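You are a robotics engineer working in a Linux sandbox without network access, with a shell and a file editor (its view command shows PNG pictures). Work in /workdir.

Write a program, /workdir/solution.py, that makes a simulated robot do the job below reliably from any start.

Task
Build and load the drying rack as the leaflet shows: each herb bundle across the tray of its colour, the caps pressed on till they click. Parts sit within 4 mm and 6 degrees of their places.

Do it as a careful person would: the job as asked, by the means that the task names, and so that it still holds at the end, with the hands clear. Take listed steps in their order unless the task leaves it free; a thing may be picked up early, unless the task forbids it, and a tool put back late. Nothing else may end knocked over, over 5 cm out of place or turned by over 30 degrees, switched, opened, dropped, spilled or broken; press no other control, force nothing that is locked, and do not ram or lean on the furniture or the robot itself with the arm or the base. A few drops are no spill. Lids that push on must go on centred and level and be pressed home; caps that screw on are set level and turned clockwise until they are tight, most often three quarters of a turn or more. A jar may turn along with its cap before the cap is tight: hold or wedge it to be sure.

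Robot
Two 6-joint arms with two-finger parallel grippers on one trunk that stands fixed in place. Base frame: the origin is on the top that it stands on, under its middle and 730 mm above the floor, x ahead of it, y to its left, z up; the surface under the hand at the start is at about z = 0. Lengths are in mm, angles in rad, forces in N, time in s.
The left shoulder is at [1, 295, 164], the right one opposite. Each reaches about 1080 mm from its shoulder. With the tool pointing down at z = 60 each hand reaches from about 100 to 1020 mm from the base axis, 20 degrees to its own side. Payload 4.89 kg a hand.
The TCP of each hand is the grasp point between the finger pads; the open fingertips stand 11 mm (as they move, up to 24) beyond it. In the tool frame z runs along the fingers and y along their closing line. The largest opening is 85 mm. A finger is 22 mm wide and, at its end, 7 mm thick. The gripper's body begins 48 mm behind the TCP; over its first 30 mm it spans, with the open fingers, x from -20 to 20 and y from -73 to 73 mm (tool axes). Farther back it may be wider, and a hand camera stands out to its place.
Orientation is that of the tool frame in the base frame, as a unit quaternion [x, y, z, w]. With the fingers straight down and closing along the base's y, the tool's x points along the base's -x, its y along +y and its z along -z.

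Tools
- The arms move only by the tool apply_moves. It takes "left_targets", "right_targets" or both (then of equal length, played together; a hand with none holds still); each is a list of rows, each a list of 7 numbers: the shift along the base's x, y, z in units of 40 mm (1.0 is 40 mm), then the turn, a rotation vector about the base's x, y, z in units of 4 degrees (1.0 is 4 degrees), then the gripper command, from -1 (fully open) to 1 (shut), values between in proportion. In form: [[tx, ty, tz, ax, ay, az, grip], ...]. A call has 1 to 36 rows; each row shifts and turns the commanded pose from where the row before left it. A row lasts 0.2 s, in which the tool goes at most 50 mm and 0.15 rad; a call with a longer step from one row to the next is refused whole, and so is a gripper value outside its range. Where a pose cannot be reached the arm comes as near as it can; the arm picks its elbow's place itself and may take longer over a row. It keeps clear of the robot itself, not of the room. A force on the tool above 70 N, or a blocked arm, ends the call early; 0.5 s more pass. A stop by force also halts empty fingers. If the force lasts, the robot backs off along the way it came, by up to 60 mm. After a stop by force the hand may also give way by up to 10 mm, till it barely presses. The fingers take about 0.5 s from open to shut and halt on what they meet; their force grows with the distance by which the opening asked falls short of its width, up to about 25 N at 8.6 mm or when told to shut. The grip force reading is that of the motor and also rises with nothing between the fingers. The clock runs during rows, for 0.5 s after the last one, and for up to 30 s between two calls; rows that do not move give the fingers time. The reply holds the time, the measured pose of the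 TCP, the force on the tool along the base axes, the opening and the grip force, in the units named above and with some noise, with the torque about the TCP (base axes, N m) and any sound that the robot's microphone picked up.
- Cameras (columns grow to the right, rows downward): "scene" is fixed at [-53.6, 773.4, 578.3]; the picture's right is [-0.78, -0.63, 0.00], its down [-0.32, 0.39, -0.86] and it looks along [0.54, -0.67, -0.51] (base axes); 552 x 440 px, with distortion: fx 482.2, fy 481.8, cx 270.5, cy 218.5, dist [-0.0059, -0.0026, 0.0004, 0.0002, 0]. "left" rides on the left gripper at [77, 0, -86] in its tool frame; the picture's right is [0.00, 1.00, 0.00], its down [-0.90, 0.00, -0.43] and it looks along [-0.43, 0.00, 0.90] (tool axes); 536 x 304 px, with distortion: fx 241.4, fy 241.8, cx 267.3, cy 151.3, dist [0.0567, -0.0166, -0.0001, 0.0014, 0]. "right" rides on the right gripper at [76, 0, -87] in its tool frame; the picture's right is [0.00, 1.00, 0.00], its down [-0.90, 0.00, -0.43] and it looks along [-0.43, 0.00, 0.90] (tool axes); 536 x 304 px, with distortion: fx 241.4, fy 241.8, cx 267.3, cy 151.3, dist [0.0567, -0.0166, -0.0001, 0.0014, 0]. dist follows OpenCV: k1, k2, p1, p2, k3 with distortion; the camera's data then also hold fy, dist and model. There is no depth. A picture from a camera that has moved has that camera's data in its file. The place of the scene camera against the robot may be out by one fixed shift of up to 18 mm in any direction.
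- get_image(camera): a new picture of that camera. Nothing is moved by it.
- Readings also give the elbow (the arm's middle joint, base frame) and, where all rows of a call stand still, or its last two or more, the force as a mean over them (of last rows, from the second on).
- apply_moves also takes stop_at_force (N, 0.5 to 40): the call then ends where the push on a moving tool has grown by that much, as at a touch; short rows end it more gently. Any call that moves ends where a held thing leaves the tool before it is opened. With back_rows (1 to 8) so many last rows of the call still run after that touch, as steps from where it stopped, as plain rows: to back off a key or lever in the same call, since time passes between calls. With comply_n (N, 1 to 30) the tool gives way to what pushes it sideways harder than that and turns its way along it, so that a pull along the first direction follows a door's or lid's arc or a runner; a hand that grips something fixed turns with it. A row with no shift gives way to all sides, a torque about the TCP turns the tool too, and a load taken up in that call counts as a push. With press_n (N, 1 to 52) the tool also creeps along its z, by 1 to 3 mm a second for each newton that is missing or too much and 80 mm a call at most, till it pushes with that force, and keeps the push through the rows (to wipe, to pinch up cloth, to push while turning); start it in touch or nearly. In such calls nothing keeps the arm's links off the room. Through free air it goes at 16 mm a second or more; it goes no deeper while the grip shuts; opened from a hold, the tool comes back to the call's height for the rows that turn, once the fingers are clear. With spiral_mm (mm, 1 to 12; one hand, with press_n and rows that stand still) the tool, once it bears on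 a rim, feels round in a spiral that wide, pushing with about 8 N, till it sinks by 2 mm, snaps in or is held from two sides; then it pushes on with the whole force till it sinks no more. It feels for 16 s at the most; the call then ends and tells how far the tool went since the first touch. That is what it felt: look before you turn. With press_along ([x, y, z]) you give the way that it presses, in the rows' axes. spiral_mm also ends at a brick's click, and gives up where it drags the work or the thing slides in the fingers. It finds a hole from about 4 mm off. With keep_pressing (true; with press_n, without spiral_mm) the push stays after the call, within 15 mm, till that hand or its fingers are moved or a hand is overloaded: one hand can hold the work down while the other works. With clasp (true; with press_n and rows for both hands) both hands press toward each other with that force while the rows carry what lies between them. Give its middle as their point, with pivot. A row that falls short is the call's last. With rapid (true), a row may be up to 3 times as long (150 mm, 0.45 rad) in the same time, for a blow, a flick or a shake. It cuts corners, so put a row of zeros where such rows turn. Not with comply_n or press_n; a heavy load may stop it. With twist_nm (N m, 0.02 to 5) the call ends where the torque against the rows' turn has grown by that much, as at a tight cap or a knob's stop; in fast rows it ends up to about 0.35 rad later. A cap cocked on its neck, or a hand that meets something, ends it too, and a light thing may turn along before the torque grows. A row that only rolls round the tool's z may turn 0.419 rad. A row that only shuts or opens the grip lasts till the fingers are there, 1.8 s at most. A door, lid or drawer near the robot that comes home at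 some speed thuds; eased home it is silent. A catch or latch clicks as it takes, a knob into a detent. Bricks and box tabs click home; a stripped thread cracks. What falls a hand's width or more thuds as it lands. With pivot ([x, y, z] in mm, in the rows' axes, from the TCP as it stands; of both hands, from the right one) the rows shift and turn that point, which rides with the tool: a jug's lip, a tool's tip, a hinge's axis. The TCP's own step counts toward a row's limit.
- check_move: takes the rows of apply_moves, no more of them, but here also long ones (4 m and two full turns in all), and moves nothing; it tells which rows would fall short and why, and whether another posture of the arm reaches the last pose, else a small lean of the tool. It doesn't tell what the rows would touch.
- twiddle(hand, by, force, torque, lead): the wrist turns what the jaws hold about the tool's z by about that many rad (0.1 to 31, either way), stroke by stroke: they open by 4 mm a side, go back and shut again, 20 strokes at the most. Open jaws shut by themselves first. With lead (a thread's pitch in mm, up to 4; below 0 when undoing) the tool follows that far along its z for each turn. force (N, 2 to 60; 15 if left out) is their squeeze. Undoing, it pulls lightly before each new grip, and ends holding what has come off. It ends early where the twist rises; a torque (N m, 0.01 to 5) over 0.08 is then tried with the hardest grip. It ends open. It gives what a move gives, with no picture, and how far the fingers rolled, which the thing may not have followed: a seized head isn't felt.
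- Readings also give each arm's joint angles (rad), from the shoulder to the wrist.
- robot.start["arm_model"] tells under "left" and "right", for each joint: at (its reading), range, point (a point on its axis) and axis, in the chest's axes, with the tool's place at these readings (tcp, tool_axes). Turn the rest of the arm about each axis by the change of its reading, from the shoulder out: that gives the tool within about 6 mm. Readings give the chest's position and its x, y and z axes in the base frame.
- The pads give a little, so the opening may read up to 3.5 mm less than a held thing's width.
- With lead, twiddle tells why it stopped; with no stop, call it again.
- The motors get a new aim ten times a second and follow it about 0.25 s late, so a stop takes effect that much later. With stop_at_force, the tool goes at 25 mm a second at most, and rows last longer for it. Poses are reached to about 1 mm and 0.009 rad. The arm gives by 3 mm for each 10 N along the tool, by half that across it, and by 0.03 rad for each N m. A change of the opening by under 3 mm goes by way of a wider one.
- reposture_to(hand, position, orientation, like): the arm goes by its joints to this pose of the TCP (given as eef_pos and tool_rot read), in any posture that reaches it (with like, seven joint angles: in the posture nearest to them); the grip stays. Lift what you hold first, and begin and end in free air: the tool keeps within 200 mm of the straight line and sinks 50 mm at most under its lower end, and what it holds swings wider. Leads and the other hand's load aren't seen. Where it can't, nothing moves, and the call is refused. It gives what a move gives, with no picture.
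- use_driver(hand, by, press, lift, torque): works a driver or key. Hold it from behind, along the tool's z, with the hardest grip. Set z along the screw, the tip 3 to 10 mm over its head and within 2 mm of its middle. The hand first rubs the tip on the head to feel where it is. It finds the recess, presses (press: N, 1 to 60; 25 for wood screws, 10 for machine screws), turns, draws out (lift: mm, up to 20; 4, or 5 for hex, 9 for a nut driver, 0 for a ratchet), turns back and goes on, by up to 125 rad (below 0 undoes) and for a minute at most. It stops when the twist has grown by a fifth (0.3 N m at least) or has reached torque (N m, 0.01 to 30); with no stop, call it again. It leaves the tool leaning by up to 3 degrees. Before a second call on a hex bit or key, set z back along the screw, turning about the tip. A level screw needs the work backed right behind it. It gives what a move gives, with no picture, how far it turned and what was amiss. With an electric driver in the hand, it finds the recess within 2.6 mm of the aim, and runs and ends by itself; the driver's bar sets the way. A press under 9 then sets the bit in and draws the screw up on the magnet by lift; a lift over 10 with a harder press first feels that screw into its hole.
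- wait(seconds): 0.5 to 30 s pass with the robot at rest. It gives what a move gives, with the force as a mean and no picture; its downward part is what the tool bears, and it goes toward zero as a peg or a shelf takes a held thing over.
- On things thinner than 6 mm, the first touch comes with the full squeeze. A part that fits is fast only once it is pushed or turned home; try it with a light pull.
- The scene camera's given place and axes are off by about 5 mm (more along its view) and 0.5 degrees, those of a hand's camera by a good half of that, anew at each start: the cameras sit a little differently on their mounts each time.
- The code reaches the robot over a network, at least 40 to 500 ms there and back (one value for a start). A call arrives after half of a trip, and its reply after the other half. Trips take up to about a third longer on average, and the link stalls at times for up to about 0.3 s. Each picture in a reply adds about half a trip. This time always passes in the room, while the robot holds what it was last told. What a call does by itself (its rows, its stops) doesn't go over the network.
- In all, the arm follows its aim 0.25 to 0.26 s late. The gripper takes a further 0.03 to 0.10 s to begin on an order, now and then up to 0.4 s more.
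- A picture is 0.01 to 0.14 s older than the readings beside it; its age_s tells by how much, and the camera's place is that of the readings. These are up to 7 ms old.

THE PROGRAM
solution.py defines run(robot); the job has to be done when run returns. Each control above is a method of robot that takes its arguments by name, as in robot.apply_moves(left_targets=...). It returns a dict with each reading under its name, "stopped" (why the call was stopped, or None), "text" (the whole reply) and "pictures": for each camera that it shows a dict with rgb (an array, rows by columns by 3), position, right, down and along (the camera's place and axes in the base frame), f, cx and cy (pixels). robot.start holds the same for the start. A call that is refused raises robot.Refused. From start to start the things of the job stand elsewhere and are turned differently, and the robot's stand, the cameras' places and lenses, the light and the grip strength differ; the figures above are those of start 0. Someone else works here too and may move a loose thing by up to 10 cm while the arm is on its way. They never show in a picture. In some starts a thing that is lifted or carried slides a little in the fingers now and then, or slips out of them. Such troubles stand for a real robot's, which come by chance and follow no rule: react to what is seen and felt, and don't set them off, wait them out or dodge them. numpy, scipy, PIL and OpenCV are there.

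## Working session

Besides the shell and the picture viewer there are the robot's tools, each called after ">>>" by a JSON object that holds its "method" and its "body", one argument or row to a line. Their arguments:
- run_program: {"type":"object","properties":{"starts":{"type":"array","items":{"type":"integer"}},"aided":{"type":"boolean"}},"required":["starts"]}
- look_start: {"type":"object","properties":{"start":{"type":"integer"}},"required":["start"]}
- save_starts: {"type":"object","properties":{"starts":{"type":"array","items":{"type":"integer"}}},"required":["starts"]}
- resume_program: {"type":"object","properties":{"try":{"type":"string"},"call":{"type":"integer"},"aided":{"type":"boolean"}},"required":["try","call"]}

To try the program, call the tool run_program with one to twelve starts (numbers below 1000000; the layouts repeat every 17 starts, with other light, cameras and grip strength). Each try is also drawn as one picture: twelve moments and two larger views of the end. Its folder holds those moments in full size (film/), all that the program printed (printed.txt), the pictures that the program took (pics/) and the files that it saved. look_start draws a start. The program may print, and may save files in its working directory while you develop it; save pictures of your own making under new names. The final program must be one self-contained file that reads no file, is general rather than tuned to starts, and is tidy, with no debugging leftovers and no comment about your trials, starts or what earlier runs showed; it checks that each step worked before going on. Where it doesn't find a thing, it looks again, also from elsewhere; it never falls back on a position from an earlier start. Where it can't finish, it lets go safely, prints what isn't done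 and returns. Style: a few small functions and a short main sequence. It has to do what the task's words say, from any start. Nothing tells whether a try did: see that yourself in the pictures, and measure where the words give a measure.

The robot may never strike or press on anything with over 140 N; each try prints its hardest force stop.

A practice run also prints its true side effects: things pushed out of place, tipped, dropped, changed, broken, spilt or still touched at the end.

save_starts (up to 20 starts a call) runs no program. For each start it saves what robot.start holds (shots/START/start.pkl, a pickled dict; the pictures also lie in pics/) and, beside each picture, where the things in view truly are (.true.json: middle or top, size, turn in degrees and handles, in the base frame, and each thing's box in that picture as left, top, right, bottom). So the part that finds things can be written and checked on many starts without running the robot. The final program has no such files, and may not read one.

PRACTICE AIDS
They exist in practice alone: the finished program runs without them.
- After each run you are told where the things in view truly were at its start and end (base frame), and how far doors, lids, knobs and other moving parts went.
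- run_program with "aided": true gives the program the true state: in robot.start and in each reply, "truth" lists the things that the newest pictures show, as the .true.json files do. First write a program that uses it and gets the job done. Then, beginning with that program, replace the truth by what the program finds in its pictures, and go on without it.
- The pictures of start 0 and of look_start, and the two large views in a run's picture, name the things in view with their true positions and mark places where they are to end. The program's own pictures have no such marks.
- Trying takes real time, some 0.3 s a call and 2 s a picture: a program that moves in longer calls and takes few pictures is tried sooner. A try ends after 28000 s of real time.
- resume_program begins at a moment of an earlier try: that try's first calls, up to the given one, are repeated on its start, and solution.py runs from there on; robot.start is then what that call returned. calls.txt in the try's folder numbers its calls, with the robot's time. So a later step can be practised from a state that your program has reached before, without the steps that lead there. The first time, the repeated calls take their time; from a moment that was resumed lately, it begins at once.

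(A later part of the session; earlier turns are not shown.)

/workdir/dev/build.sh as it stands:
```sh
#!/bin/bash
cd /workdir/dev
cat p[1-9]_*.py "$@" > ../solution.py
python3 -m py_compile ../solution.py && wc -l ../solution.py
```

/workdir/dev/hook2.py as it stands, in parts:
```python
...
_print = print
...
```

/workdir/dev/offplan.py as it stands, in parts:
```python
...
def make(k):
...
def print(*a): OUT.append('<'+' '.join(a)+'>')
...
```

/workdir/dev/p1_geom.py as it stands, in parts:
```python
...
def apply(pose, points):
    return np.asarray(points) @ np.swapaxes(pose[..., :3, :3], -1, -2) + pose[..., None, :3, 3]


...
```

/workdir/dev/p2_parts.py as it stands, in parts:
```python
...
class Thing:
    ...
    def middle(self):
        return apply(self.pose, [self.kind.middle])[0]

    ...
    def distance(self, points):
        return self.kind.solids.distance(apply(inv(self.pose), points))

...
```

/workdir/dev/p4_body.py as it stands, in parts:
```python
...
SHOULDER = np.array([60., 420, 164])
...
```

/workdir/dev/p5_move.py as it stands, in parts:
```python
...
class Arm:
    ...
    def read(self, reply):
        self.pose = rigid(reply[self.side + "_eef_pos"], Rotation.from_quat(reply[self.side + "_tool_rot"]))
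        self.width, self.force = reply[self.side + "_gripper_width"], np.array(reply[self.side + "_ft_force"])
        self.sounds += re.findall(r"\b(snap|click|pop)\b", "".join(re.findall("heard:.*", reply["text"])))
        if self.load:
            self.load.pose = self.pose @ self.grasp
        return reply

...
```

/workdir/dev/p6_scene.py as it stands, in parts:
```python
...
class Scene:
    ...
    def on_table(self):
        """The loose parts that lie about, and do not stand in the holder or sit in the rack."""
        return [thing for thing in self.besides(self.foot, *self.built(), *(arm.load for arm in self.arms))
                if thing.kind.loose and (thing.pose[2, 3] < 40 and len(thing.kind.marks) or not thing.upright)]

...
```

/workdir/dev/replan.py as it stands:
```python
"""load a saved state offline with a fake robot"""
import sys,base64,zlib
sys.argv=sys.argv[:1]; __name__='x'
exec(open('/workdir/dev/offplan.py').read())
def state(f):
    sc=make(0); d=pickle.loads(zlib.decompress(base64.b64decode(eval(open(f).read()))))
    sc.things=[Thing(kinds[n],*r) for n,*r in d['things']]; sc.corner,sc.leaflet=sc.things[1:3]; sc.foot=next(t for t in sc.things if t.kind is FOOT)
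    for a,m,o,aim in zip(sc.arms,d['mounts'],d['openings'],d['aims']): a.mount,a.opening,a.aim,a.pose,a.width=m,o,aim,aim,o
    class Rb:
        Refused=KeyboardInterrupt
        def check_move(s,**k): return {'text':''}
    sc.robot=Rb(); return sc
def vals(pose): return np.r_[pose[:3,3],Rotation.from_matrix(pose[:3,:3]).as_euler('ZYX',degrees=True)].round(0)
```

```bash
cd /workdir/runs; awk -F'[][ ]' '$2>=255 && $2<=620' 019_start9/log.txt | cut -c1-220 | head -150
```

```text
[256 468s]   grasp cap right [  0.    4.9  29.3 -90.  -12.  180. ] w 18.1
[259 474s]    reply: heard: thud, thud | stopped in row 15 (right hand): the held thing left the tool; the commanded pose is now the measured one
[259 474s] PRINT Trying again: the cap slipped out of the fingers
[336 580s]   FALLEN cap False  [('dowel cap', [367.0, -456.0, 9.0], 88)]
[336 580s]   rack 0.68 [-0.3 -0.4  0.1] err [ 0.  -0.3 -0. ] yaw 0.2 tilt 0/0 d015_rack
[384 638s]   FALLEN cap False  [('dowel cap', [367.0, -456.0, 9.0], 88)]
[384 638s]   find cap 8 OK [0.55, 0.67] 0.61 [ 730.2 -196.9    0.  -134.1] err [345.2  46.1   0. ] yaw -52.1 tilt 0/0 
[384 638s]   FALLEN cap False  [('dowel cap', [367.0, -456.0, 9.0], 88)]
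[384 638s] PRINT Trying again: the cap is out of reach
[410 678s]   rack 0.67 [ 0.  -0.1  0.1] err [-0.  -0.3 -0. ] yaw 0.3 tilt 0/0 d017_rack
[410 678s]   find cap 8 OK [0.71, 0.71] 0.64 [ 725.8 -199.5    0.    51.5] err [340.8  43.5  -0. ] yaw -46.5 tilt 0/0 
[410 678s] PRINT Trying again: the cap is out of reach
[438 725s]   rack 0.68 [ 0.1  0.  -0.1] err [-0.  -0.4 -0. ] yaw 0.2 tilt 0/0 d018_rack
[438 725s]   find cap 8 OK [0.58, 1.0] 0.84 [ 367.8 -456.9    0.   149.9] err [ 0.8 -0.9 -0. ] yaw 7.9 tilt 0/88 
[444 744s]   find cap 1 OK [0.6, 0.75] 0.6 [ 367.1 -459.3    0.   149.8] err [ 0.1 -3.3  0. ] yaw 7.8 tilt 0/88 d019_find
[455 759s] PRINT Trying again: the fingers did not get the cap
[484 806s]   rack 0.67 [-0. -0. -0.] err [-0.  -0.4  0. ] yaw 0.2 tilt 0/0 d020_rack
[490 825s]   find cap 1 OK [0.42, 0.58] 0.56 [ 367.4 -463.     0.   149.7] err [ 0.4 -4.   0. ] yaw 5.7 tilt 0/88 d021_find
[495 833s]   grasp cap right [  -4.2   -2.4   29.3 -150.    12.   180. ] w 17.8
[500 842s]   rack 0.7 [ 0.2 -0.1 -0.1] err [-0.1 -0.6  0. ] yaw 0.2 tilt 0/0 
[500 842s]   load 0.46 [ 1.6  0.9  1.6 -0.  -1.1  0.6] err [0.  0.2 2.2] yaw -30.0 tilt 1/91 w 17.8 d022_load
[504 847s]   touch 3 True [ 70.8  34.3 237.6 -30.   -0.    0.2] [-0.1 -0.1  1.9] 17.8
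[510 854s]   touch 3 True [ 70.3  34.6 237.6 -29.7   0.1  -0.3] [0.8 0.1 0.7] 17.8
[516 861s]   touch 3 True [ 71.7  32.8 237.  -29.7   0.1  -0.3] [-0.1  0.4  2. ] 17.8
[521 867s]   touch 3 True [ 70.7  34.8 237.5 -30.5   0.    0.1] [ 0.  -0.1  0.9] 17.8
[524 870s]   touch 3 True [ 70.8  34.2 237.8 -30.   -0.    0.1] [ 0.4 -1.5  0.8] 17.8
[528 875s]   touch 3 True [ 72.1  33.3 237.2 -29.5  -0.1   0.1] [-0.1  0.6  1.1] 17.8
[532 878s]   rack 0.7 [-0.1  0.3  0.1] err [ 0.1 -0.5  0. ] yaw 0.2 tilt 0/0 
[532 878s]   load 0.53 [ 0.5  0.2  0.3 -0.  -0.4  0.2] err [ 0.2 -0.7  3. ] yaw -29.8 tilt 0/91 w 17.8 d023_load
[534 881s]   touch 3 True [ 70.1  36.4 238.  -30.    0.    0. ] [ 0.4 -0.4  1.4] 17.8
[540 888s]   touch 3 True [ 70.6  32.9 238.1 -30.5   0.    0. ] [1.1 0.7 0.9] 17.8
[543 892s]   touch 3 True [ 72.3  34.2 237.8 -30.    0.    0. ] [-0.4  0.7  0.8] 17.8
[547 896s]   touch 3 True [ 69.8  35.1 238.  -29.6  -0.   -0. ] [-0.5  0.5  1.1] 17.8
[550 900s]   touch 3 True [ 72.5  32.9 237.4 -29.6  -0.   -0. ] [ 1.1 -0.1  2.3] 17.8
[554 904s]   touch 3 True [ 71.5  35.9 238.1 -30.4   0.    0. ] [-0.2  0.1  2.1] 17.8
[559 909s]   rack 0.68 [ 0.  -0.1 -0.1] err [ 0.  -0.6  0. ] yaw 0.1 tilt 0/0 
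[559 909s]   load 0.48 [ 0.9  0.5  0.7 -0.  -0.3  0.2] err [ 0.4 -2.   4.2] yaw -29.6 tilt 0/91 w 17.8 d024_load
[561 912s]   touch 3 True [ 69.3  33.2 238.2 -30.2   0.1  -0. ] [-0.4 -0.1  1.1] 17.8
[564 915s]   touch 3 True [ 72.1  34.7 238.8 -29.7   0.1  -0.1] [0.6 0.2 2.2] 17.8
[567 919s]   touch 3 True [ 69.8  35.6 238.9 -29.7   0.1  -0.1] [ 0.3 -0.5  0.5] 17.8
[570 922s]   touch 3 True [ 70.4  32.5 238.2 -30.2  -0.3   0.2] [0.7 0.5 1.6] 17.8
[573 926s]   touch 3 True [ 72.9  36.1 238.7 -30.2   0.1  -0. ] [0.5 0.4 2.1] 17.8
[577 930s]   touch 3 True [ 69.1  35.  238.6 -29.7   0.1  -0.1] [ 0.6 -0.5  2.7] 17.8
[581 934s]   rack 0.68 [0.2 0.1 0. ] err [ 0.1 -0.8  0. ] yaw 0.2 tilt 0/0 
[581 934s]   load 0.52 [ 0.1  0.   0.9 -0.  -0.3  0.2] err [ 0.5 -2.3  4.9] yaw -30.1 tilt 0/91 w 17.8 d025_load
[583 937s]   touch 3 True [ 72.2  32.7 239.  -29.6  -0.2  -0. ] [0.  0.1 1.3] 17.8
[587 942s]   touch 3 True [ 71.1  36.5 239.6 -30.   -0.2   0.1] [ 0.4 -0.3  1. ] 17.8
[593 948s]   touch 3 True [ 69.9  32.6 239.  -30.5   0.3  -0.2] [-0.1 -0.2  1.5] 17.8
[596 952s]   touch 3 True [ 72.6  34.8 239.8 -30.   -0.2  -0. ] [ 0.  -0.1  1.7] 17.8
[599 956s]   touch 3 True [ 69.2  35.6 239.6 -29.5  -0.2  -0.1] [ 0.2 -0.4  1.5] 17.8
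[604 961s]   touch 3 True [ 71.4  32.2 239.  -30.1  -0.3  -0. ] [0.3 0.7 1. ] 17.8
[609 966s]   rack 0.69 [ 0.1 -0.3  0. ] err [-0.1 -0.8  0. ] yaw 0.2 tilt 0/0 
[609 966s]   load 0.55 [-0.3 -0.2  0.4  0.   0.  -0. ] err [ 0.1 -1.9  5.4] yaw -29.8 tilt 0/91 w 17.8 d026_load
[614 972s]   touch 3 True [ 71.8  36.9 240.  -30.5   0.1  -0. ] [0.2 0.5 1.1] 17.8
[618 977s]   touch 3 True [ 68.2  33.5 239.6 -30.    0.2   0.1] [0.  0.4 0.2] 17.8
```

```bash
cd /workdir/runs; awk -F'[][ ]' '$2>=240 && $2<=260' 019_start9/log.txt | cut -c1-220 | head -20; awk -F'[][ ]' '$2>=620 && $2<=900' 019_start9/log.txt | grep -v "touch 3 True" | cut -c1-220 | head -50; sed -n 255,262p 019_start9/calls.txt | cut -c1-300; ls 019_start9 | grep jpg | head -40
```

```text
[240 438s]   rack 0.73 [ 0.2  0.3 -0. ] err [ 0.4 -0.7 -0. ] yaw 0.1 tilt 0/0 
[240 438s]   load 0.67 [ 0.1  0.1  0.6 -0.   0.   0. ] err [ 0.3 -0.8  0. ] yaw -31.0 tilt 0/0 w 17.5 d012_load
[242 441s]   touch 3 True [-71.4  34.3 226.6  -0.1   0.   -0.3] [-0.5 -0.3  1.3] 17.5
[243 443s]    reply: heard: snap
[243 443s]   touch 6 True [-71.6  34.8 225.5   0.    0.   -0.2] [-0.1  0.1 -1.7] 17.5
[245 446s] STATE 245_mount_cap
[250 459s]   find cap 1 OK [0.85, 0.62] 0.76 [ 674.6 -371.5    0.   136.5] err [ 0.6 -0.5  0. ] yaw -39.5 tilt 0/0 d013_find
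[256 468s]   grasp cap right [  0.    4.9  29.3 -90.  -12.  180. ] w 18.1
[259 474s]    reply: heard: thud, thud | stopped in row 15 (right hand): the held thing left the tool; the commanded pose is now the measured one
[259 474s] PRINT Trying again: the cap slipped out of the fingers
[642 1003s]   rack 0.69 [-0.2  0.4  0.1] err [ 0.3 -0.7  0. ] yaw 0.3 tilt 0/0 
[642 1003s]   load 0.53 [-0.7 -0.4  0.2 -0.   0.5 -0.3] err [ 0.3 -1.   5.8] yaw -29.7 tilt 1/91 w 17.8 d027_load
[670 1036s] PRINT Trying again: the cap does not go in
[671 1038s]   touch 8 False [ 69.9  36.9 274.9 -29.6  -0.1   0. ] [-1.  -0.5 -0.1] 17.8
[770 1196s]   FALLEN cap True [ 368.9 -473.7    9.    90.5   90.     0. ] err [ 0.9 -0.7  0. ] yaw 89.5 tilt 90/88 agree 0.73 [('dowel cap', [368.0, -464.0, 9.0], 88)]
[770 1196s]   rack 0.67 [-0.2 -0.3  0. ] err [ 0.  -0.4  0. ] yaw 0.3 tilt 0/0 d032_rack
[773 1207s]   find mint bundle 1 OK [0.95, 1.0] 0.88 [ 419.6 -440.4    0.  -124.2] err [-0.4 -2.4  0. ] yaw 0.8 tilt 0/0 d033_find
[780 1218s]   grasp mint bundle right [  0.    0.   26.5  -0.    0.  180. ] w 31.9
[793 1259s]   find cap 1 OK [0.18, 0.79] 0.79 [ 368.7 -473.5    9.    90.4] err [ 0.7 -0.5  0. ] yaw 89.4 tilt 90/88 d034_find
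[796 1265s]   touch0 5 True [-0.4 -0.1 -0.8] [0.1 0.  1.7] 32.1
[798 1268s]   grasp cap right [-15.1   0.   29.1 180.   40.  180. ] w 17.6
[809 1288s]   find cap 1 OK [0.75, 0.62] 0.82 [ 454.1 -379.9    0.    56.4] err [ 0.1 -0.9 -0. ] yaw 67.4 tilt 0/0 d035_find
[817 1299s]   grasp cap right [  0.    0.   27.5 180.    0.  180. ] w 17.5
[822 1307s]   rack 0.78 [ 0.3  0.3 -0.2] err [ 0.4 -0.8  0. ] yaw 0.1 tilt 0/0 
[822 1307s]   load 0.73 [-1.1 -0.1 -0.2  0.   1.1 -0. ] err [-0.  -0.7  0.4] yaw 65.5 tilt 1/0 w 17.5 d036_load
[824 1310s]    reply: heard: snap
[826 1313s] STATE 826_mount_cap
[830 1319s]   find cap 1 OK [0.76, 0.75] 0.8 [ 385.5 -243.9    0.   142.1] err [ 0.5 -0.9  0. ] yaw 44.1 tilt 0/0 d037_find
[837 1329s]   grasp cap right [  0.    0.   27.5 120.    0.  180. ] w 17.4
[842 1336s]   rack 0.77 [-0.3 -0.6 -0. ] err [-0.2 -0.4  0. ] yaw 0.0 tilt 0/0 
[842 1336s]   load 0.66 [-0.  -0.   0.4  0.   0.3  0.5] err [-0.4 -0.7 -0.1] yaw 44.1 tilt 0/0 w 17.4 d038_load
[845 1341s]    reply: heard: snap
[845 1341s]   touch 6 True [  70.6   34.2  226.  -120.    -0.    -0. ] [ 0.1 -0.5 -1.1] 17.4
[847 1344s] STATE 847_mount_cap
[852 1356s]   find cap 1 OK [0.83, 0.62] 0.83 [ 315.9 -196.     0.    56.6] err [ -54.1  -57.  -225. ] yaw 37.6 tilt 0/0 d039_find
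[860 1367s]   grasp cap right [ -4.2  -2.4  29.3  30.  -12.  180. ] w 18.1
[866 1376s]   rack 0.76 [-0.1  0.5  0.1] err [ 0.3 -0.4  0. ] yaw 0.1 tilt 0/0 
[866 1376s]   load 0.54 [-0.1 -0.1  0.6 -0.  -0.3  0.2] err [-66.9   4.7  24.3] yaw -61.1 tilt 0/0 w 18.1 d040_load
[872 1384s]    reply: heard: snap
[872 1384s]   touch 6 True [-72.  -34.6 225.6 149.8  -0.1  -0.2] [-0.6 -0.3 -0.5] 18.1
[874 1387s] STATE 874_load_tray_green
[879 1403s]   find green tray 1 OK [0.83, 1.0] 0.34 [ 201.4 -261.5    0.    67.7] err [ 0.4 -0.5 -0. ] yaw -0.3 tilt 0/0 d041_find
[888 1416s]   grasp green tray right [ 61.    6.   29.5 -90.    0.  180. ] w 5.8
[900 1447s]   find mint bundle 1 OK [0.95, 1.0] 0.34 [ 472.6 -476.1    0.   -96. ] err [-0.4 -2.1  0. ] yaw 1.0 tilt 0/0 d042_find
255 466.7 s apply_moves
256 467.8 s apply_moves
257 469.7 s apply_moves
258 469.9 s check_move
259 473.6 s apply_moves
260 475.1 s apply_moves
261 475.3 s check_move
262 480.2 s apply_moves
d001_find.jpg
d002_load.jpg
d003_find.jpg
d004_load.jpg
d005_find.jpg
d006_load.jpg
d007_find.jpg
d008_load.jpg
d009_find.jpg
d010_rack.jpg
d011_find.jpg
d012_load.jpg
d013_find.jpg
d014_fallen.jpg
d015_rack.jpg
d016_fallen.jpg
d017_rack.jpg
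d018_rack.jpg
d019_find.jpg
d020_rack.jpg
d021_find.jpg
d022_load.jpg
d023_load.jpg
d024_load.jpg
d025_load.jpg
d026_load.jpg
d027_load.jpg
d028_fallen.jpg
d029_fallen.jpg
d030_fallen.jpg
d031_fallen.jpg
d032_rack.jpg
d033_find.jpg
d034_find.jpg
d035_find.jpg
d036_load.jpg
d037_find.jpg
d038_load.jpg
d039_find.jpg
d040_load.jpg
```

View /workdir/runs/019_start14/d019_find.jpg

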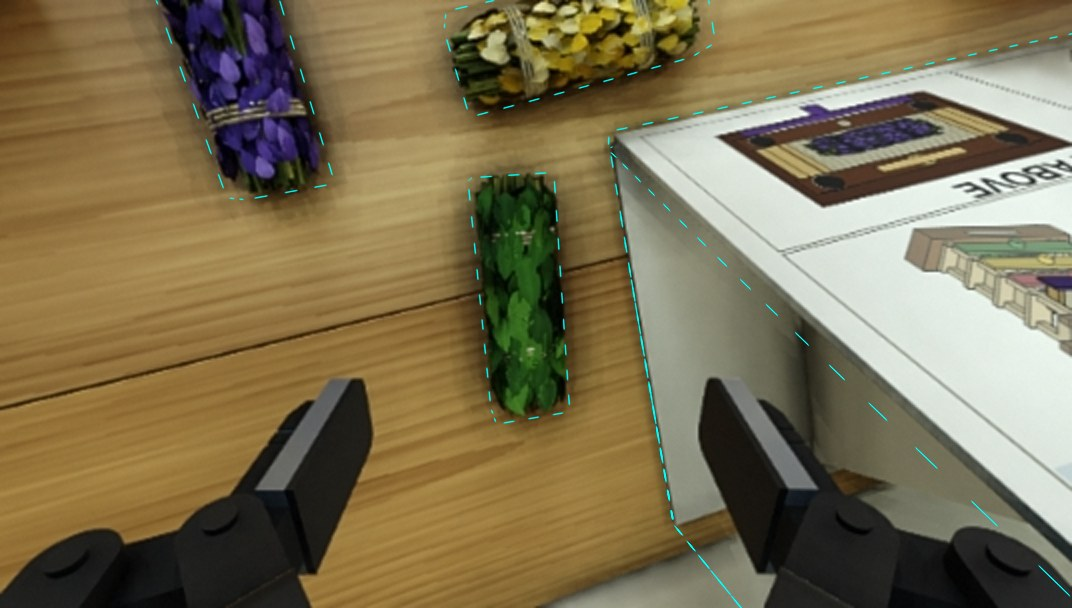

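```bash
cd /workdir/runs; grep -n -B12 -A3 "something is under" 019_start6/log.txt | cut -c1-220 | head -70
```

```text
121-[467 824s]   touch 2 False [  0.3 -30.9  97.9   0.1   0.1   0. ] [ 0.7  0.3 -1.3] 16.1
122-[468 825s]   touch 3 False [ -0.8 -30.   86.9   0.1   0.1   0. ] [ 0.  -1.1  0. ] 16.1
123-[480 840s]   grasp yellow tray left [  -0.   -61.3   27.9  -90.    26.  -180. ] w 16.3
124-[481 841s]   touch 5 False [ -1.8 -13.4  90.3   0.   -0.1  -0.2] [1.2 4.1 1.1] 16.3
125-[490 850s]   rack 0.54 [0.4 0.6 0. ] err [-0.3 -0.6  0. ] yaw 0.1 tilt 0/0 d036_rack
126-[490 850s] STATE 490_load_tray_red
127-[495 866s]   find red tray 1 OK [0.91, 0.98] 0.47 [ 204.  -516.     0.   -93.1] err [-0. -0.  0.] yaw -0.1 tilt 0/0 d037_find
128-[502 875s]   grasp red tray right [ 61.   12.1  31.5 -90.  -15.  180. ] w 5.9
129-[510 889s]   touch 3 True [-143.   277.6    0.3    8.1   -0.1   -0. ] [-0.1  0.  -0.8] 5.9
130-[516 899s]   find rose bundle 1 OK [0.47, 0.81] 0.47 [ 185.2 -362.2    0.  -179.5] err [ 4.2 -1.2  0. ] yaw 5.5 tilt 0/0 d038_find
131-[525 911s]   grasp rose bundle right [-11.    0.   28.9 180.   28.  180. ] w 32.5
132-[533 931s]   touch 3 True [-89.8 168.4  28.9 -20.    0.1   0. ] [ 0.4  0.  -0.2] 31.9
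133:[533 931s] PRINT Trying again: something is under the rose bundle
134-[534 933s]   touch 8 False [-89.  167.4  58.6 -20.    0.1   0. ] [ 0.5 -0.4 -0.7] 31.9
135-[544 967s]   touch 3 True [122.3 322.3   9.8  19.5  -0.4  -0. ] [ 0.   0.9 -1.4] 31.9
136-[575 1015s]   rack 0.62 [ 0.6 -1.3  0.3] err [-0.5  0.9  0. ] yaw 0.4 tilt 0/0 d039_rack
137-[580 1029s]   find rose bundle 1 OK [0.57, 0.96] 0.31 [ 184.2 -363.1    0.  -177.1] err [ 1.2 -0.1  0. ] yaw 2.9 tilt 0/0 d040_find
138-[590 1042s]   grasp rose bundle right [-16.6   0.   27.4  -0.  -45.  180. ] w 32.1
139-[598 1053s]   touch 3 True [-162.5  393.9   29.4   31.9    0.1   -0. ] [ 0.5  0.6 -0.4] 32.1
140:[598 1053s] PRINT Trying again: something is under the rose bundle
141-[599 1056s]   touch 8 False [-161.8  394.1   58.8   31.9    0.1   -0. ] [ 1.  -0.2 -0.9] 32.1
142-[606 1068s]   touch 3 True [123.3 323.5  26.5  21.7  -0.4  -0. ] [ 0.5 -0.2 -1.3] 32.1
143-[607 1069s]   touch 3 True [123.3 323.3  26.5  21.7  -0.5  -0.1] [-1.   0.4  0.9] 32.1
```

View /workdir/runs/019_start9/d018_rack.jpg

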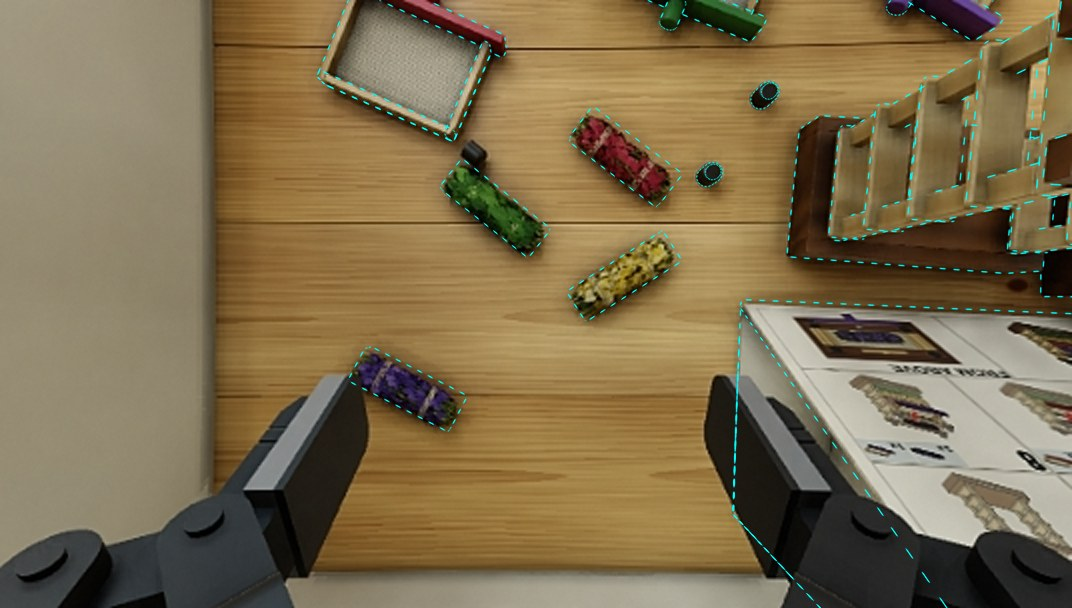

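```bash
cd /workdir/runs; sed -n 143,165p 019_start6/log.txt | cut -c1-220; sed -n 526,546p 019_start6/calls.txt; sed -n 592,608p 019_start6/calls.txt; ls 019_start6 | grep -v "^d0"; cat 019_start6/printed.txt | head -20
```

```text
[607 1069s]   touch 3 True [123.3 323.3  26.5  21.7  -0.5  -0.1] [-1.   0.4  0.9] 32.1
[660 1146s]   FALLEN rose bundle True [ 192.5 -361.9    0.  -174.9    0.     0. ] err [1.5 1.1 0. ] yaw 2.1 tilt 0/0 agree 0.31 []
[660 1146s]   rack 0.61 [-0.1 -0.1  0. ] err [-0.4  0.9  0. ] yaw 0.4 tilt 0/0 d043_rack
[663 1152s]   find rose bundle 1 OK [0.54, 0.73] 0.31 [ 195.4 -362.8    0.  -173.7] err [4.4 0.2 0. ] yaw 3.3 tilt 0/0 d044_find
[673 1165s]   grasp rose bundle right [-11.    0.   28.9 180.   28.  180. ] w 32.4
[682 1186s]   touch 3 True [-68.3 149.6  -0.4 -20.3  -0.   -0.1] [0.  0.2 1.1] 32.4
[688 1197s]   find rose bundle 1 OK [0.68, 1.0] 0.31 [ 416.8 -256.     0.   141. ] err [-1.2  1.  -0. ] yaw 1.0 tilt 0/0 d045_find
[696 1208s]   grasp rose bundle right [  0.    0.   26.5  -0.    0.  180. ] w 32.2
[700 1212s]   find red tray 1 OK [0.62, 0.75] 0.27 [ 450.8 -406.5    0.   169.4] err [-0.2  0.5  0. ] yaw 0.4 tilt 0/0 d046_find
[703 1217s]   touch 3 True [-144.   290.9    4.5    7.8    0.3   -0.1] [-1.8  0.4  2.8] 32.2
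[708 1223s]   touch 9 False [-131.3  292.5    6.5    8.3   -0.2    0.2] [-0.1  0.1  0.1] 32.2
[711 1226s]   touch 3 True [-139.1  291.1    4.6    7.8    0.1    0.1] [0.6 0.1 0.9] 32.2
[717 1232s]   find red tray 1 OK [0.89, 0.97] 0.44 [ 448.8 -405.7    0.   169.5] err [0.8 0.3 0. ] yaw 0.5 tilt 0/0 d047_find
[717 1232s]   find rose bundle 1 OK [0.63, 1.0] 0.44 [ 444.9 -416.5    4.   169.5] err [-1.1  0.5 -0. ] yaw 0.5 tilt 0/0 d048_find
[720 1240s]   rack 0.55 [ 0.3  0.7 -0.3] err [-0.8  0.4  0. ] yaw 0.1 tilt 0/0 d049_rack
[723 1245s]   find red tray 1 OK [0.85, 0.93] 0.26 [ 448.  -406.     0.   170.2] err [ 0. -0.  0.] yaw 1.2 tilt 0/0 d050_find
[730 1255s]   grasp red tray right [  -0.   -54.9   26.1  -90.    12.  -180. ] w 16.2
[735 1272s]   load 0.59 [ 0.2  2.2 -0.3 -0.  -0.1  1.3] err [-0.5 -1.5 -0.3] yaw -0.3 tilt 2/0 w 16.2 d051_load
[737 1279s]   touch 2 False [  0.  -30.5 139.2   0.2   0.3   0. ] [-0.4  0.  -0.3] 16.2
[738 1280s]   touch 3 False [  1.2 -30.8 129.5   0.2   0.3   0.4] [-0.5 -0.2  1.3] 16.2
[751 1296s]   grasp red tray right [  -0.   -61.3   27.9  -90.    26.  -180. ] w 15.9
[752 1298s]   touch 5 False [ -0.6 -12.2 132.    0.2   0.1  -0. ] [1.2 2.3 0.6] 15.9
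[762 1308s]   rack 0.55 [-0.6 -0.6  0.1] err [-0.1  0.7  0. ] yaw 0.3 tilt 0/0 d052_rack
526 913.2 s apply_moves
527 913.4 s check_move
528 921.2 s apply_moves
529 925.9 s apply_moves
530 927.5 s apply_moves
531 928.6 s apply_moves
532 929.6 s apply_moves
533 930.7 s apply_moves
534 932.9 s apply_moves
535 933.4 s check_move
536 941.2 s apply_moves
537 949.0 s apply_moves
538 956.9 s apply_moves
539 960.3 s apply_moves
540 961.8 s apply_moves
541 962.8 s apply_moves
542 963.8 s apply_moves
543 964.9 s apply_moves
544 966.9 s apply_moves
545 967.9 s apply_moves
546 969.7 s apply_moves
592 1043.9 s check_move
593 1047.7 s apply_moves
594 1049.1 s apply_moves
595 1050.2 s apply_moves
596 1051.2 s apply_moves
597 1052.3 s apply_moves
598 1053.3 s apply_moves
599 1055.6 s apply_moves
600 1055.7 s check_move
601 1062.2 s apply_moves
602 1063.8 s apply_moves
603 1064.8 s apply_moves
604 1065.9 s apply_moves
605 1066.9 s apply_moves
606 1068.1 s apply_moves
607 1069.1 s apply_moves
608 1070.1 s apply_moves
calls.txt
film
film.png
log.txt
pics
printed.txt
solution.py
state_0_outer.txt
state_101_mount_ladderside.txt
state_129_clear_round_rack.txt
state_129_mount_toprail.txt
state_156_mount_toprail.txt
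state_182_clear_round_rack.txt
state_182_mount_cap.txt
state_211_mount_cap.txt
state_236_mount_cap.txt
state_263_mount_cap.txt
state_285_load_tray_green.txt
state_382_load_tray_yellow.txt
state_490_load_tray_red.txt
state_58_place_foot.txt
state_74_clear_round_rack.txt
state_74_mount_ladderside.txt
state_762_load_tray_purple.txt
state_839_mount_sign.txt
Trying again: something is under the rose bundle
Trying again: something is under the rose bundle
The rack is built and loaded.
```

```bash
cd /workdir/runs; grep -h "touch 3 \|touch 2 " 019_start*/log.txt 018_start*/log.txt | awk '{print}' | wc -l; for d in 018_start* 019_start*; do echo $d $(grep -c "something is under" $d/log.txt) $(grep -c "caught on" $d/log.txt) $(grep -c "touch 2 True" $d/log.txt); done
```

```text
500
018_start0 0 0 0
018_start12 0 0 0
018_start14 0 0 0
018_start15 0 0 0
018_start16 0 0 0
018_start6 0 0 0
019_start12 0 0 0
019_start14 0 0 0
019_start16 0 0 0
019_start3 0 0 0
019_start5 0 0 0
019_start6 2 0 0
019_start7 0 0 0
019_start9 0 0 0
```

```bash
cd /workdir/dev; cp ../solution.py /tmp/sol_keep.py; cat > ../solution.py <<'E'
import numpy as np
def run(robot):
    def show(r): print(r['clock'], r['right_eef_pos'], np.round(r['right_tool_rot'],4), r['right_ft_force'], r['right_wrist_torque'], r['right_joint angles'], r['stopped'], [l for l in r['text'].split('\n') if not l.startswith(('left','right','clock','chest'))])
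    show(robot.start)
    for i in range(3): show(robot.apply_moves(right_targets=[[0,0,0,0,0,0,1]]))
    for i in range(3): show(robot.apply_moves(right_targets=[[0,0,-.1,0,0,0,1]]*2, stop_at_force=3))
    show(robot.apply_moves(right_targets=[[0,0,.1,0,0,0,1]]*4))
    for i in range(3): show(robot.apply_moves(right_targets=[[0,0,-.025,0,0,0,1]]*4, stop_at_force=3))
    robot.get_image(camera='scene')
E
```

```text
(no output)
```

>>> {"method": "resume_program", "body": {
  "try": "019_start6",
  "call": 532,
  "aided": true
}}

```text
start 6: the program ran to its end; ended at 941 s after 11 calls; force stops 0; side effects: dryer herb rose is still touched; picture: runs/020_start6/film.png
truly, at the start (base frame, mm): rack foot middle [429.0, -95.0, 16.0], turned 85.0 degrees; ladder side middle [438.0, 137.0, 121.0], turned -90.0 degrees; top rail middle [424.0, 329.0, 6.0], turned -103.0 degrees; ladder side middle [438.0, 73.0, 121.0], turned -90.0 degrees; top rail middle [592.0, 357.0, 6.0], turned 103.0 degrees; green drying tray middle [166.0, -199.0, 12.0], turned 81.0 degrees; mint bundle middle [347.0, -324.0, 9.0], turned 94.0 degrees; yellow drying tray middle [251.0, 374.0, 12.0], turned 52.0 degrees; chamomile bundle middle [425.0, -426.0, 9.0], turned -172.0 degrees; red drying tray middle [204.0, -516.0, 12.0], turned -93.0 degrees; rose bundle middle [181.0, -361.0, 9.0], turned -5.0 degrees; purple drying tray middle [207.0, 49.0, 12.0], turned -139.0 degrees; lavender bundle middle [561.0, -538.0, 9.0], turned 74.0 degrees; drying sign middle [438.0, 203.0, 54.0], turned 0.0 degrees; dowel cap middle [299.0, -209.0, 9.0], turned -121.0 degrees; dowel cap middle [263.0, -367.0, 9.0], turned -7.0 degrees
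truly, at the end (base frame, mm): rack foot middle [405.0, -97.0, 16.0], turned 161.0 degrees; ladder side middle [337.0, -74.0, 121.0], turned -19.0 degrees; top rail middle [394.0, -129.0, 219.0], turned -19.0 degrees; ladder side middle [472.0, -120.0, 121.0], turned -19.0 degrees; top rail middle [416.0, -65.0, 219.0], turned 161.0 degrees; green drying tray middle [411.0, -80.0, 58.0], turned 162.0 degrees; mint bundle middle [408.0, -91.0, 59.0], turned 161.0 degrees; yellow drying tray middle [412.0, -81.0, 100.0], turned 161.0 degrees; chamomile bundle middle [409.0, -91.0, 101.0], turned 161.0 degrees; red drying tray middle [451.0, -407.0, 12.0], turned 169.0 degrees; rose bundle middle [432.0, -284.0, 34.0], turned -39.0 degrees; purple drying tray middle [207.0, 49.0, 12.0], turned -139.0 degrees; drying sign middle [438.0, 203.0, 54.0], turned 0.0 degrees; dowel cap middle [483.0, -88.0, 234.0], turned -110.0 degrees; dowel cap middle [348.0, -42.0, 234.0], turned -12.0 degrees; dowel cap middle [461.0, -152.0, 234.0], turned 13.0 degrees
e []
930.4 [444.3, -292.7, 58.5] [ 0.914 -0.323 -0.229 -0.082] [3.2, -1.8, 6.0] [0.13, 0.16, -0.03] [-0.169, 0.188, 0.0, 2.133, 1.885, 1.337, -2.683] None []
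931.3 [444.1, -292.6, 58.4] [ 0.914 -0.323 -0.229 -0.082] [3.0, -1.2, 5.8] [0.12, 0.19, -0.02] [-0.169, 0.188, 0.0, 2.133, 1.883, 1.337, -2.683] None []
932.1 [444.0, -292.6, 58.3] [ 0.914 -0.323 -0.23  -0.082] [1.9, -1.6, 5.4] [0.15, 0.16, -0.03] [-0.169, 0.19, 0.0, 2.133, 1.883, 1.337, -2.683] None []
933.2 [443.6, -292.4, 57.3] [ 0.914 -0.323 -0.23  -0.081] [-0.4, -0.3, 0.4] [0.0, -0.01, 0.02] [-0.168, 0.19, 0.0, 2.135, 1.888, 1.339, -2.683] stopped in row 2 (right hand): the force on the tool changed by as much as was asked; the commanded pose now lies on the row's line, as far along as the tool got ["stopped in row 2 (right hand): the force on the tool changed by as much as was asked; the commanded pose now lies on the row's line, as far along as the tool got"]
934.3 [443.3, -291.4, 55.1] [ 0.915 -0.323 -0.229 -0.081] [0.0, -0.7, -0.4] [-0.01, -0.02, -0.01] [-0.164, 0.194, 0.0, 2.138, 1.895, 1.337, -2.681] stopped in row 2 (right hand): the force on the tool changed by as much as was asked; the commanded pose now lies on the row's line, as far along as the tool got ["stopped in row 2 (right hand): the force on the tool changed by as much as was asked; the commanded pose now lies on the row's line, as far along as the tool got"]
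935.4 [443.9, -291.6, 53.9] [ 0.915 -0.323 -0.229 -0.081] [-0.3, 0.2, -0.2] [-0.03, 0.02, 0.03] [-0.166, 0.197, 0.0, 2.138, 1.899, 1.337, -2.681] stopped in row 2 (right hand): the force on the tool changed by as much as was asked; the commanded pose now lies on the row's line, as far along as the tool got ["stopped in row 2 (right hand): the force on the tool changed by as much as was asked; the commanded pose now lies on the row's line, as far along as the tool got"]
936.9 [442.6, -291.6, 70.2] [ 0.914 -0.323 -0.23  -0.081] [0.6, -0.4, 0.1] [0.02, 0.0, 0.04] [-0.166, 0.164, 0.0, 2.122, 1.85, 1.337, -2.681] None []
938.3 [443.2, -292.4, 66.0] [ 0.914 -0.323 -0.23  -0.081] [-0.1, 0.1, -0.3] [-0.04, -0.01, 0.03] [-0.168, 0.173, 0.0, 2.128, 1.862, 1.339, -2.683] None []
939.7 [443.3, -292.4, 61.7] [ 0.914 -0.323 -0.23  -0.081] [-0.1, -0.4, -0.6] [-0.03, -0.02, -0.02] [-0.168, 0.182, 0.0, 2.131, 1.874, 1.339, -2.683] None []
941.2 [442.3, -292.3, 57.8] [ 0.914 -0.323 -0.23  -0.081] [-0.7, 0.8, 0.7] [0.02, 0.02, -0.01] [-0.168, 0.187, 0.0, 2.138, 1.887, 1.339, -2.683] None []
```

```bash
cd /workdir/runs; ls 020_start6 020_start6/pics 020_start6/film; cat 020_start6/printed.txt | cut -c1-200 | head -3
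```

```text
020_start6:
calls.txt
film
film.png
pics
printed.txt
solution.py

020_start6/film:
00_0s.png
01_31s.png
02_91s.png
03_121s.png
04_180s.png
05_230s.png
06_339s.png
07_420s.png
08_580s.png
09_721s.png
10_937s.png
11_941s.png

020_start6/pics:
593_scene.json
593_scene.png
929.6 [444.5, -292.9, 58.6] [ 0.915 -0.323 -0.229 -0.082] [2.9, -2.1, 5.4] [0.1, 0.15, 0.02] [-0.168, 0.188, 0.0, 2.133, 1.885, 1.337, -2.683] None []
930.4 [444.3, -292.7, 58.5] [ 0.914 -0.323 -0.229 -0.082] [3.2, -1.8, 6.0] [0.13, 0.16, -0.03] [-0.169, 0.188, 0.0, 2.133, 1.885, 1.337, -2.683] None []
931.3 [444.1, -292.6, 58.4] [ 0.914 -0.323 -0.229 -0.082] [3.0, -1.2, 5.8] [0.12, 0.19, -0.02] [-0.169, 0.188, 0.0, 2.133, 1.883, 1.337, -2.683] None []
```

View /workdir/runs/020_start6/film.png

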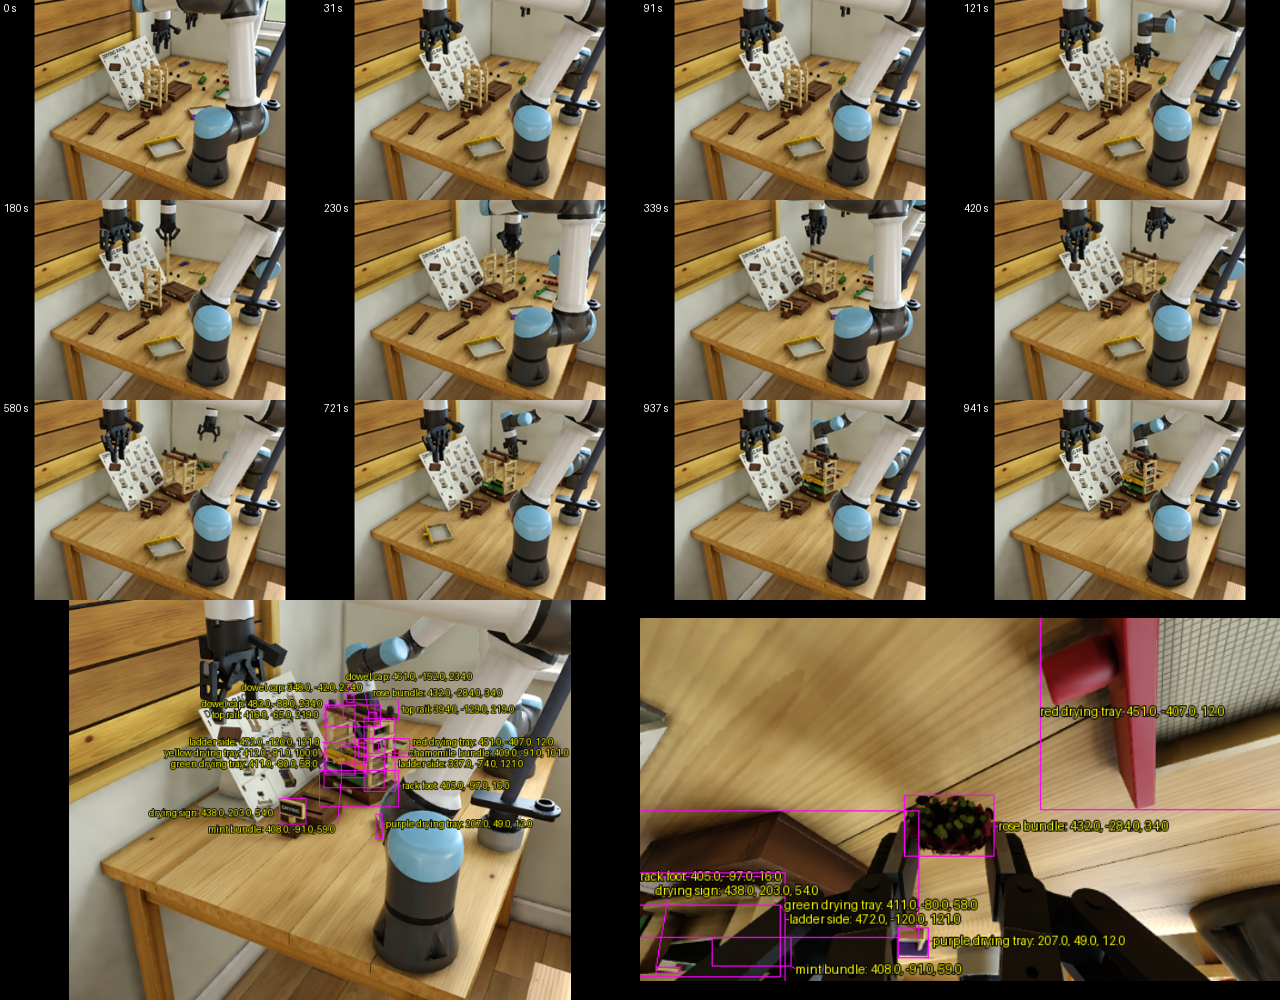

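```bash
cd /workdir/dev; cat > ../solution.py <<'E'
import numpy as np
def run(robot):
    def show(r): print(r['clock'], r['right_eef_pos'], r['right_ft_force'], r['right_wrist_torque'], r['right_gripper_width'], r['stopped'])
    def look():
        r = robot.get_image(camera='right'); print([(u['centre'], u['tilt'], u['yaw']) for u in r['truth'] if 'rose' in u['name']])
    show(robot.start); look()
    for i in range(5):
        show(robot.apply_moves(right_targets=[[0,0,.35,0,0,0,1]])); look()
    robot.get_image(camera='scene')
E
```

```text
(no output)
```

>>> {"method": "resume_program", "body": {
  "try": "019_start6",
  "call": 525,
  "aided": true
}}

```text
start 6: the program ran to its end; ended at 917 s after 12 calls; force stops 0; side effects: dryer herb rose is still touched; picture: runs/021_start6/film.png
truly, at the start (base frame, mm): rack foot middle [429.0, -95.0, 16.0], turned 85.0 degrees; ladder side middle [438.0, 137.0, 121.0], turned -90.0 degrees; top rail middle [424.0, 329.0, 6.0], turned -103.0 degrees; ladder side middle [438.0, 73.0, 121.0], turned -90.0 degrees; top rail middle [592.0, 357.0, 6.0], turned 103.0 degrees; green drying tray middle [166.0, -199.0, 12.0], turned 81.0 degrees; mint bundle middle [347.0, -324.0, 9.0], turned 94.0 degrees; yellow drying tray middle [251.0, 374.0, 12.0], turned 52.0 degrees; chamomile bundle middle [425.0, -426.0, 9.0], turned -172.0 degrees; red drying tray middle [204.0, -516.0, 12.0], turned -93.0 degrees; rose bundle middle [181.0, -361.0, 9.0], turned -5.0 degrees; purple drying tray middle [207.0, 49.0, 12.0], turned -139.0 degrees; lavender bundle middle [561.0, -538.0, 9.0], turned 74.0 degrees; drying sign middle [438.0, 203.0, 54.0], turned 0.0 degrees; dowel cap middle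 [299.0, -209.0, 9.0], turned -121.0 degrees; dowel cap middle [263.0, -367.0, 9.0], turned -7.0 degrees
truly, at the end (base frame, mm): rack foot middle [405.0, -97.0, 16.0], turned 161.0 degrees; ladder side middle [337.0, -74.0, 121.0], turned -19.0 degrees; top rail middle [394.0, -129.0, 219.0], turned -19.0 degrees; ladder side middle [472.0, -120.0, 121.0], turned -19.0 degrees; top rail middle [416.0, -65.0, 219.0], turned 161.0 degrees; green drying tray middle [411.0, -80.0, 58.0], turned 162.0 degrees; mint bundle middle [408.0, -91.0, 59.0], turned 161.0 degrees; yellow drying tray middle [412.0, -81.0, 100.0], turned 161.0 degrees; chamomile bundle middle [409.0, -91.0, 101.0], turned 161.0 degrees; red drying tray middle [451.0, -407.0, 12.0], turned 169.0 degrees; rose bundle middle [183.0, -362.0, 72.0], turned 1.0 degrees; purple drying tray middle [207.0, 49.0, 12.0], turned -139.0 degrees; lavender bundle middle [561.0, -538.0, 9.0], turned 74.0 degrees; drying sign middle [438.0, 203.0, 54.0], turned 0.0 degrees; dowel cap middle [483.0, -88.0, 234.0], turned -110.0 degrees; dowel cap middle [348.0, -42.0, 234.0], turned -12.0 degrees
911.3 [195.9, -362.6, 28.9] [0.5, 0.8, 1.9] [-0.04, -0.03, -0.02] 32.2 None
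[([181.0, -363.0, 10.0], 1, 2.0)]
912.4 [196.1, -361.8, 42.6] [0.5, -0.1, -0.7] [0.01, 0.0, 0.02] 32.2 None
[([181.0, -362.0, 23.0], 1, 2.0)]
913.4 [196.5, -362.8, 54.4] [1.5, -0.4, -4.3] [0.04, -0.36, 0.02] 31.9 None
[([182.0, -363.0, 33.0], 9, 1.0)]
914.4 [194.8, -362.5, 70.8] [-1.2, -1.3, -4.8] [0.02, -0.3, 0.06] 31.9 None
[([181.0, -363.0, 46.0], 26, 1.0)]
915.6 [196.5, -362.1, 84.7] [2.2, -0.2, -1.6] [0.05, -0.16, -0.01] 31.9 None
[([183.0, -362.0, 59.0], 35, 1.0)]
916.6 [196.8, -362.2, 99.0] [0.9, -0.8, -0.8] [0.01, -0.06, 0.02] 31.9 None
[([183.0, -362.0, 72.0], 35, 1.0)]
```

```bash
ls /workdir/runs/021_start6/pics; cat /workdir/runs/021_start6/printed.txt
```

```text
575_right.json
575_right.png
577_right.json
577_right.png
579_right.json
579_right.png
581_right.json
581_right.png
583_right.json
583_right.png
585_right.json
585_right.png
586_scene.json
586_scene.png
911.3 [195.9, -362.6, 28.9] [0.5, 0.8, 1.9] [-0.04, -0.03, -0.02] 32.2 None
[([181.0, -363.0, 10.0], 1, 2.0)]
912.4 [196.1, -361.8, 42.6] [0.5, -0.1, -0.7] [0.01, 0.0, 0.02] 32.2 None
[([181.0, -362.0, 23.0], 1, 2.0)]
913.4 [196.5, -362.8, 54.4] [1.5, -0.4, -4.3] [0.04, -0.36, 0.02] 31.9 None
[([182.0, -363.0, 33.0], 9, 1.0)]
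914.4 [194.8, -362.5, 70.8] [-1.2, -1.3, -4.8] [0.02, -0.3, 0.06] 31.9 None
[([181.0, -363.0, 46.0], 26, 1.0)]
915.6 [196.5, -362.1, 84.7] [2.2, -0.2, -1.6] [0.05, -0.16, -0.01] 31.9 None
[([183.0, -362.0, 59.0], 35, 1.0)]
916.6 [196.8, -362.2, 99.0] [0.9, -0.8, -0.8] [0.01, -0.06, 0.02] 31.9 None
[([183.0, -362.0, 72.0], 35, 1.0)]
```

```bash
cd /workdir/runs/021_start6; python3 -c "
import cv2,numpy as np
ims=[cv2.imread(f'pics/{n}_right.png') for n in (575,579,581,585)]
cv2.imwrite('/tmp/v.png',np.vstack([np.hstack(ims[:2]),np.hstack(ims[2:])]))"; ls film
```

```text
00_0s.png
01_31s.png
02_91s.png
03_121s.png
04_156s.png
05_230s.png
06_294s.png
07_420s.png
08_521s.png
09_648s.png
10_889s.png
11_917s.png
```

View /tmp/v.png

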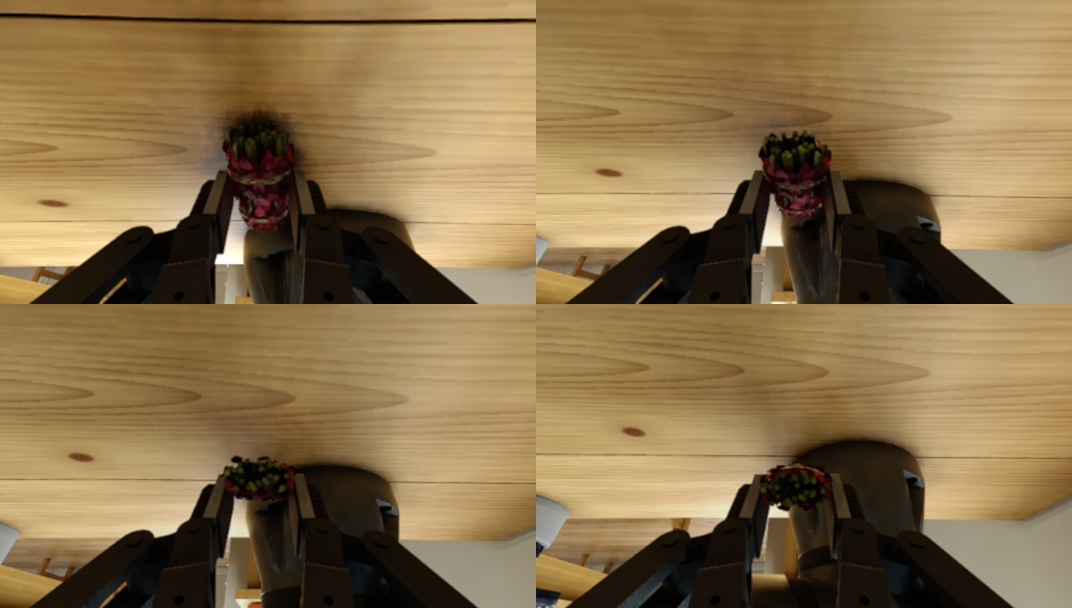

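View /workdir/runs/019_start6/d038_find.jpg

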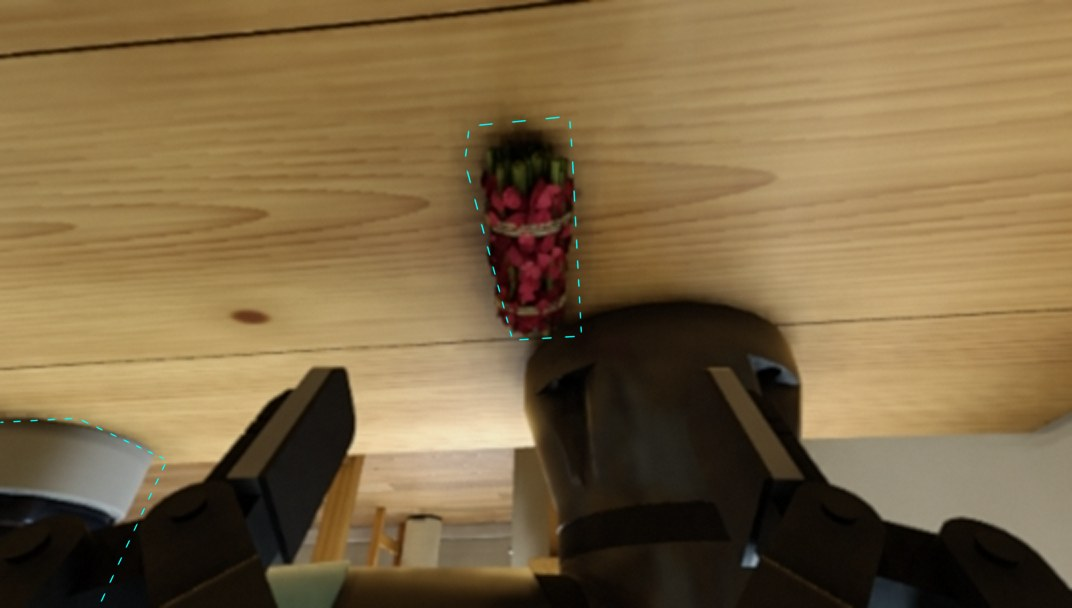

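```bash
cd /workdir/dev; ./build.sh hook.py hook2.py; cat > /tmp/t.py <<'E'
exec(open('/workdir/dev/replan.py').read())
for k in range(17):
    sc=make(k); out=[]
    for t in sc.on_table():
        P=apply(t.pose,np.vstack([b.points for b in t.kind.blocks]+[t.kind.hull]))
        P=P[t.distance(P)<1]
        d=norm(abs(P[:,:2])-SHOULDER[:2],axis=1).min()
        if d<125: out.append(f'{t.kind.name} {d:.0f} {t.middle[:2]}')
    _print(k,out)
E
python3 /tmp/t.py
```

```text
1795 ../solution.py
0 ['yellow tray 116 [248. 349.]']
1 ['red tray 100 [ 234. -484.]']
2 ['red tray 104 [ 227. -378.]']
3 ['red tray 120 [ 255. -405.]']
4 ['red tray 70 [ 215. -426.]']
5 ['red tray 121 [ 241. -495.]']
6 ['yellow tray 123 [252. 373.]', 'red tray 112 [ 204. -516.]', 'rose bundle 88 [ 185. -360.]']
7 ['red tray 115 [ 227. -468.]']
8 ['yellow tray 107 [215. 468.]']
9 []
10 ['yellow tray 97 [225. 343.]']
11 []
12 []
13 []
14 ['red tray 119 [ 234. -516.]']
15 []
16 ['red tray 85 [ 204. -437.]']
```

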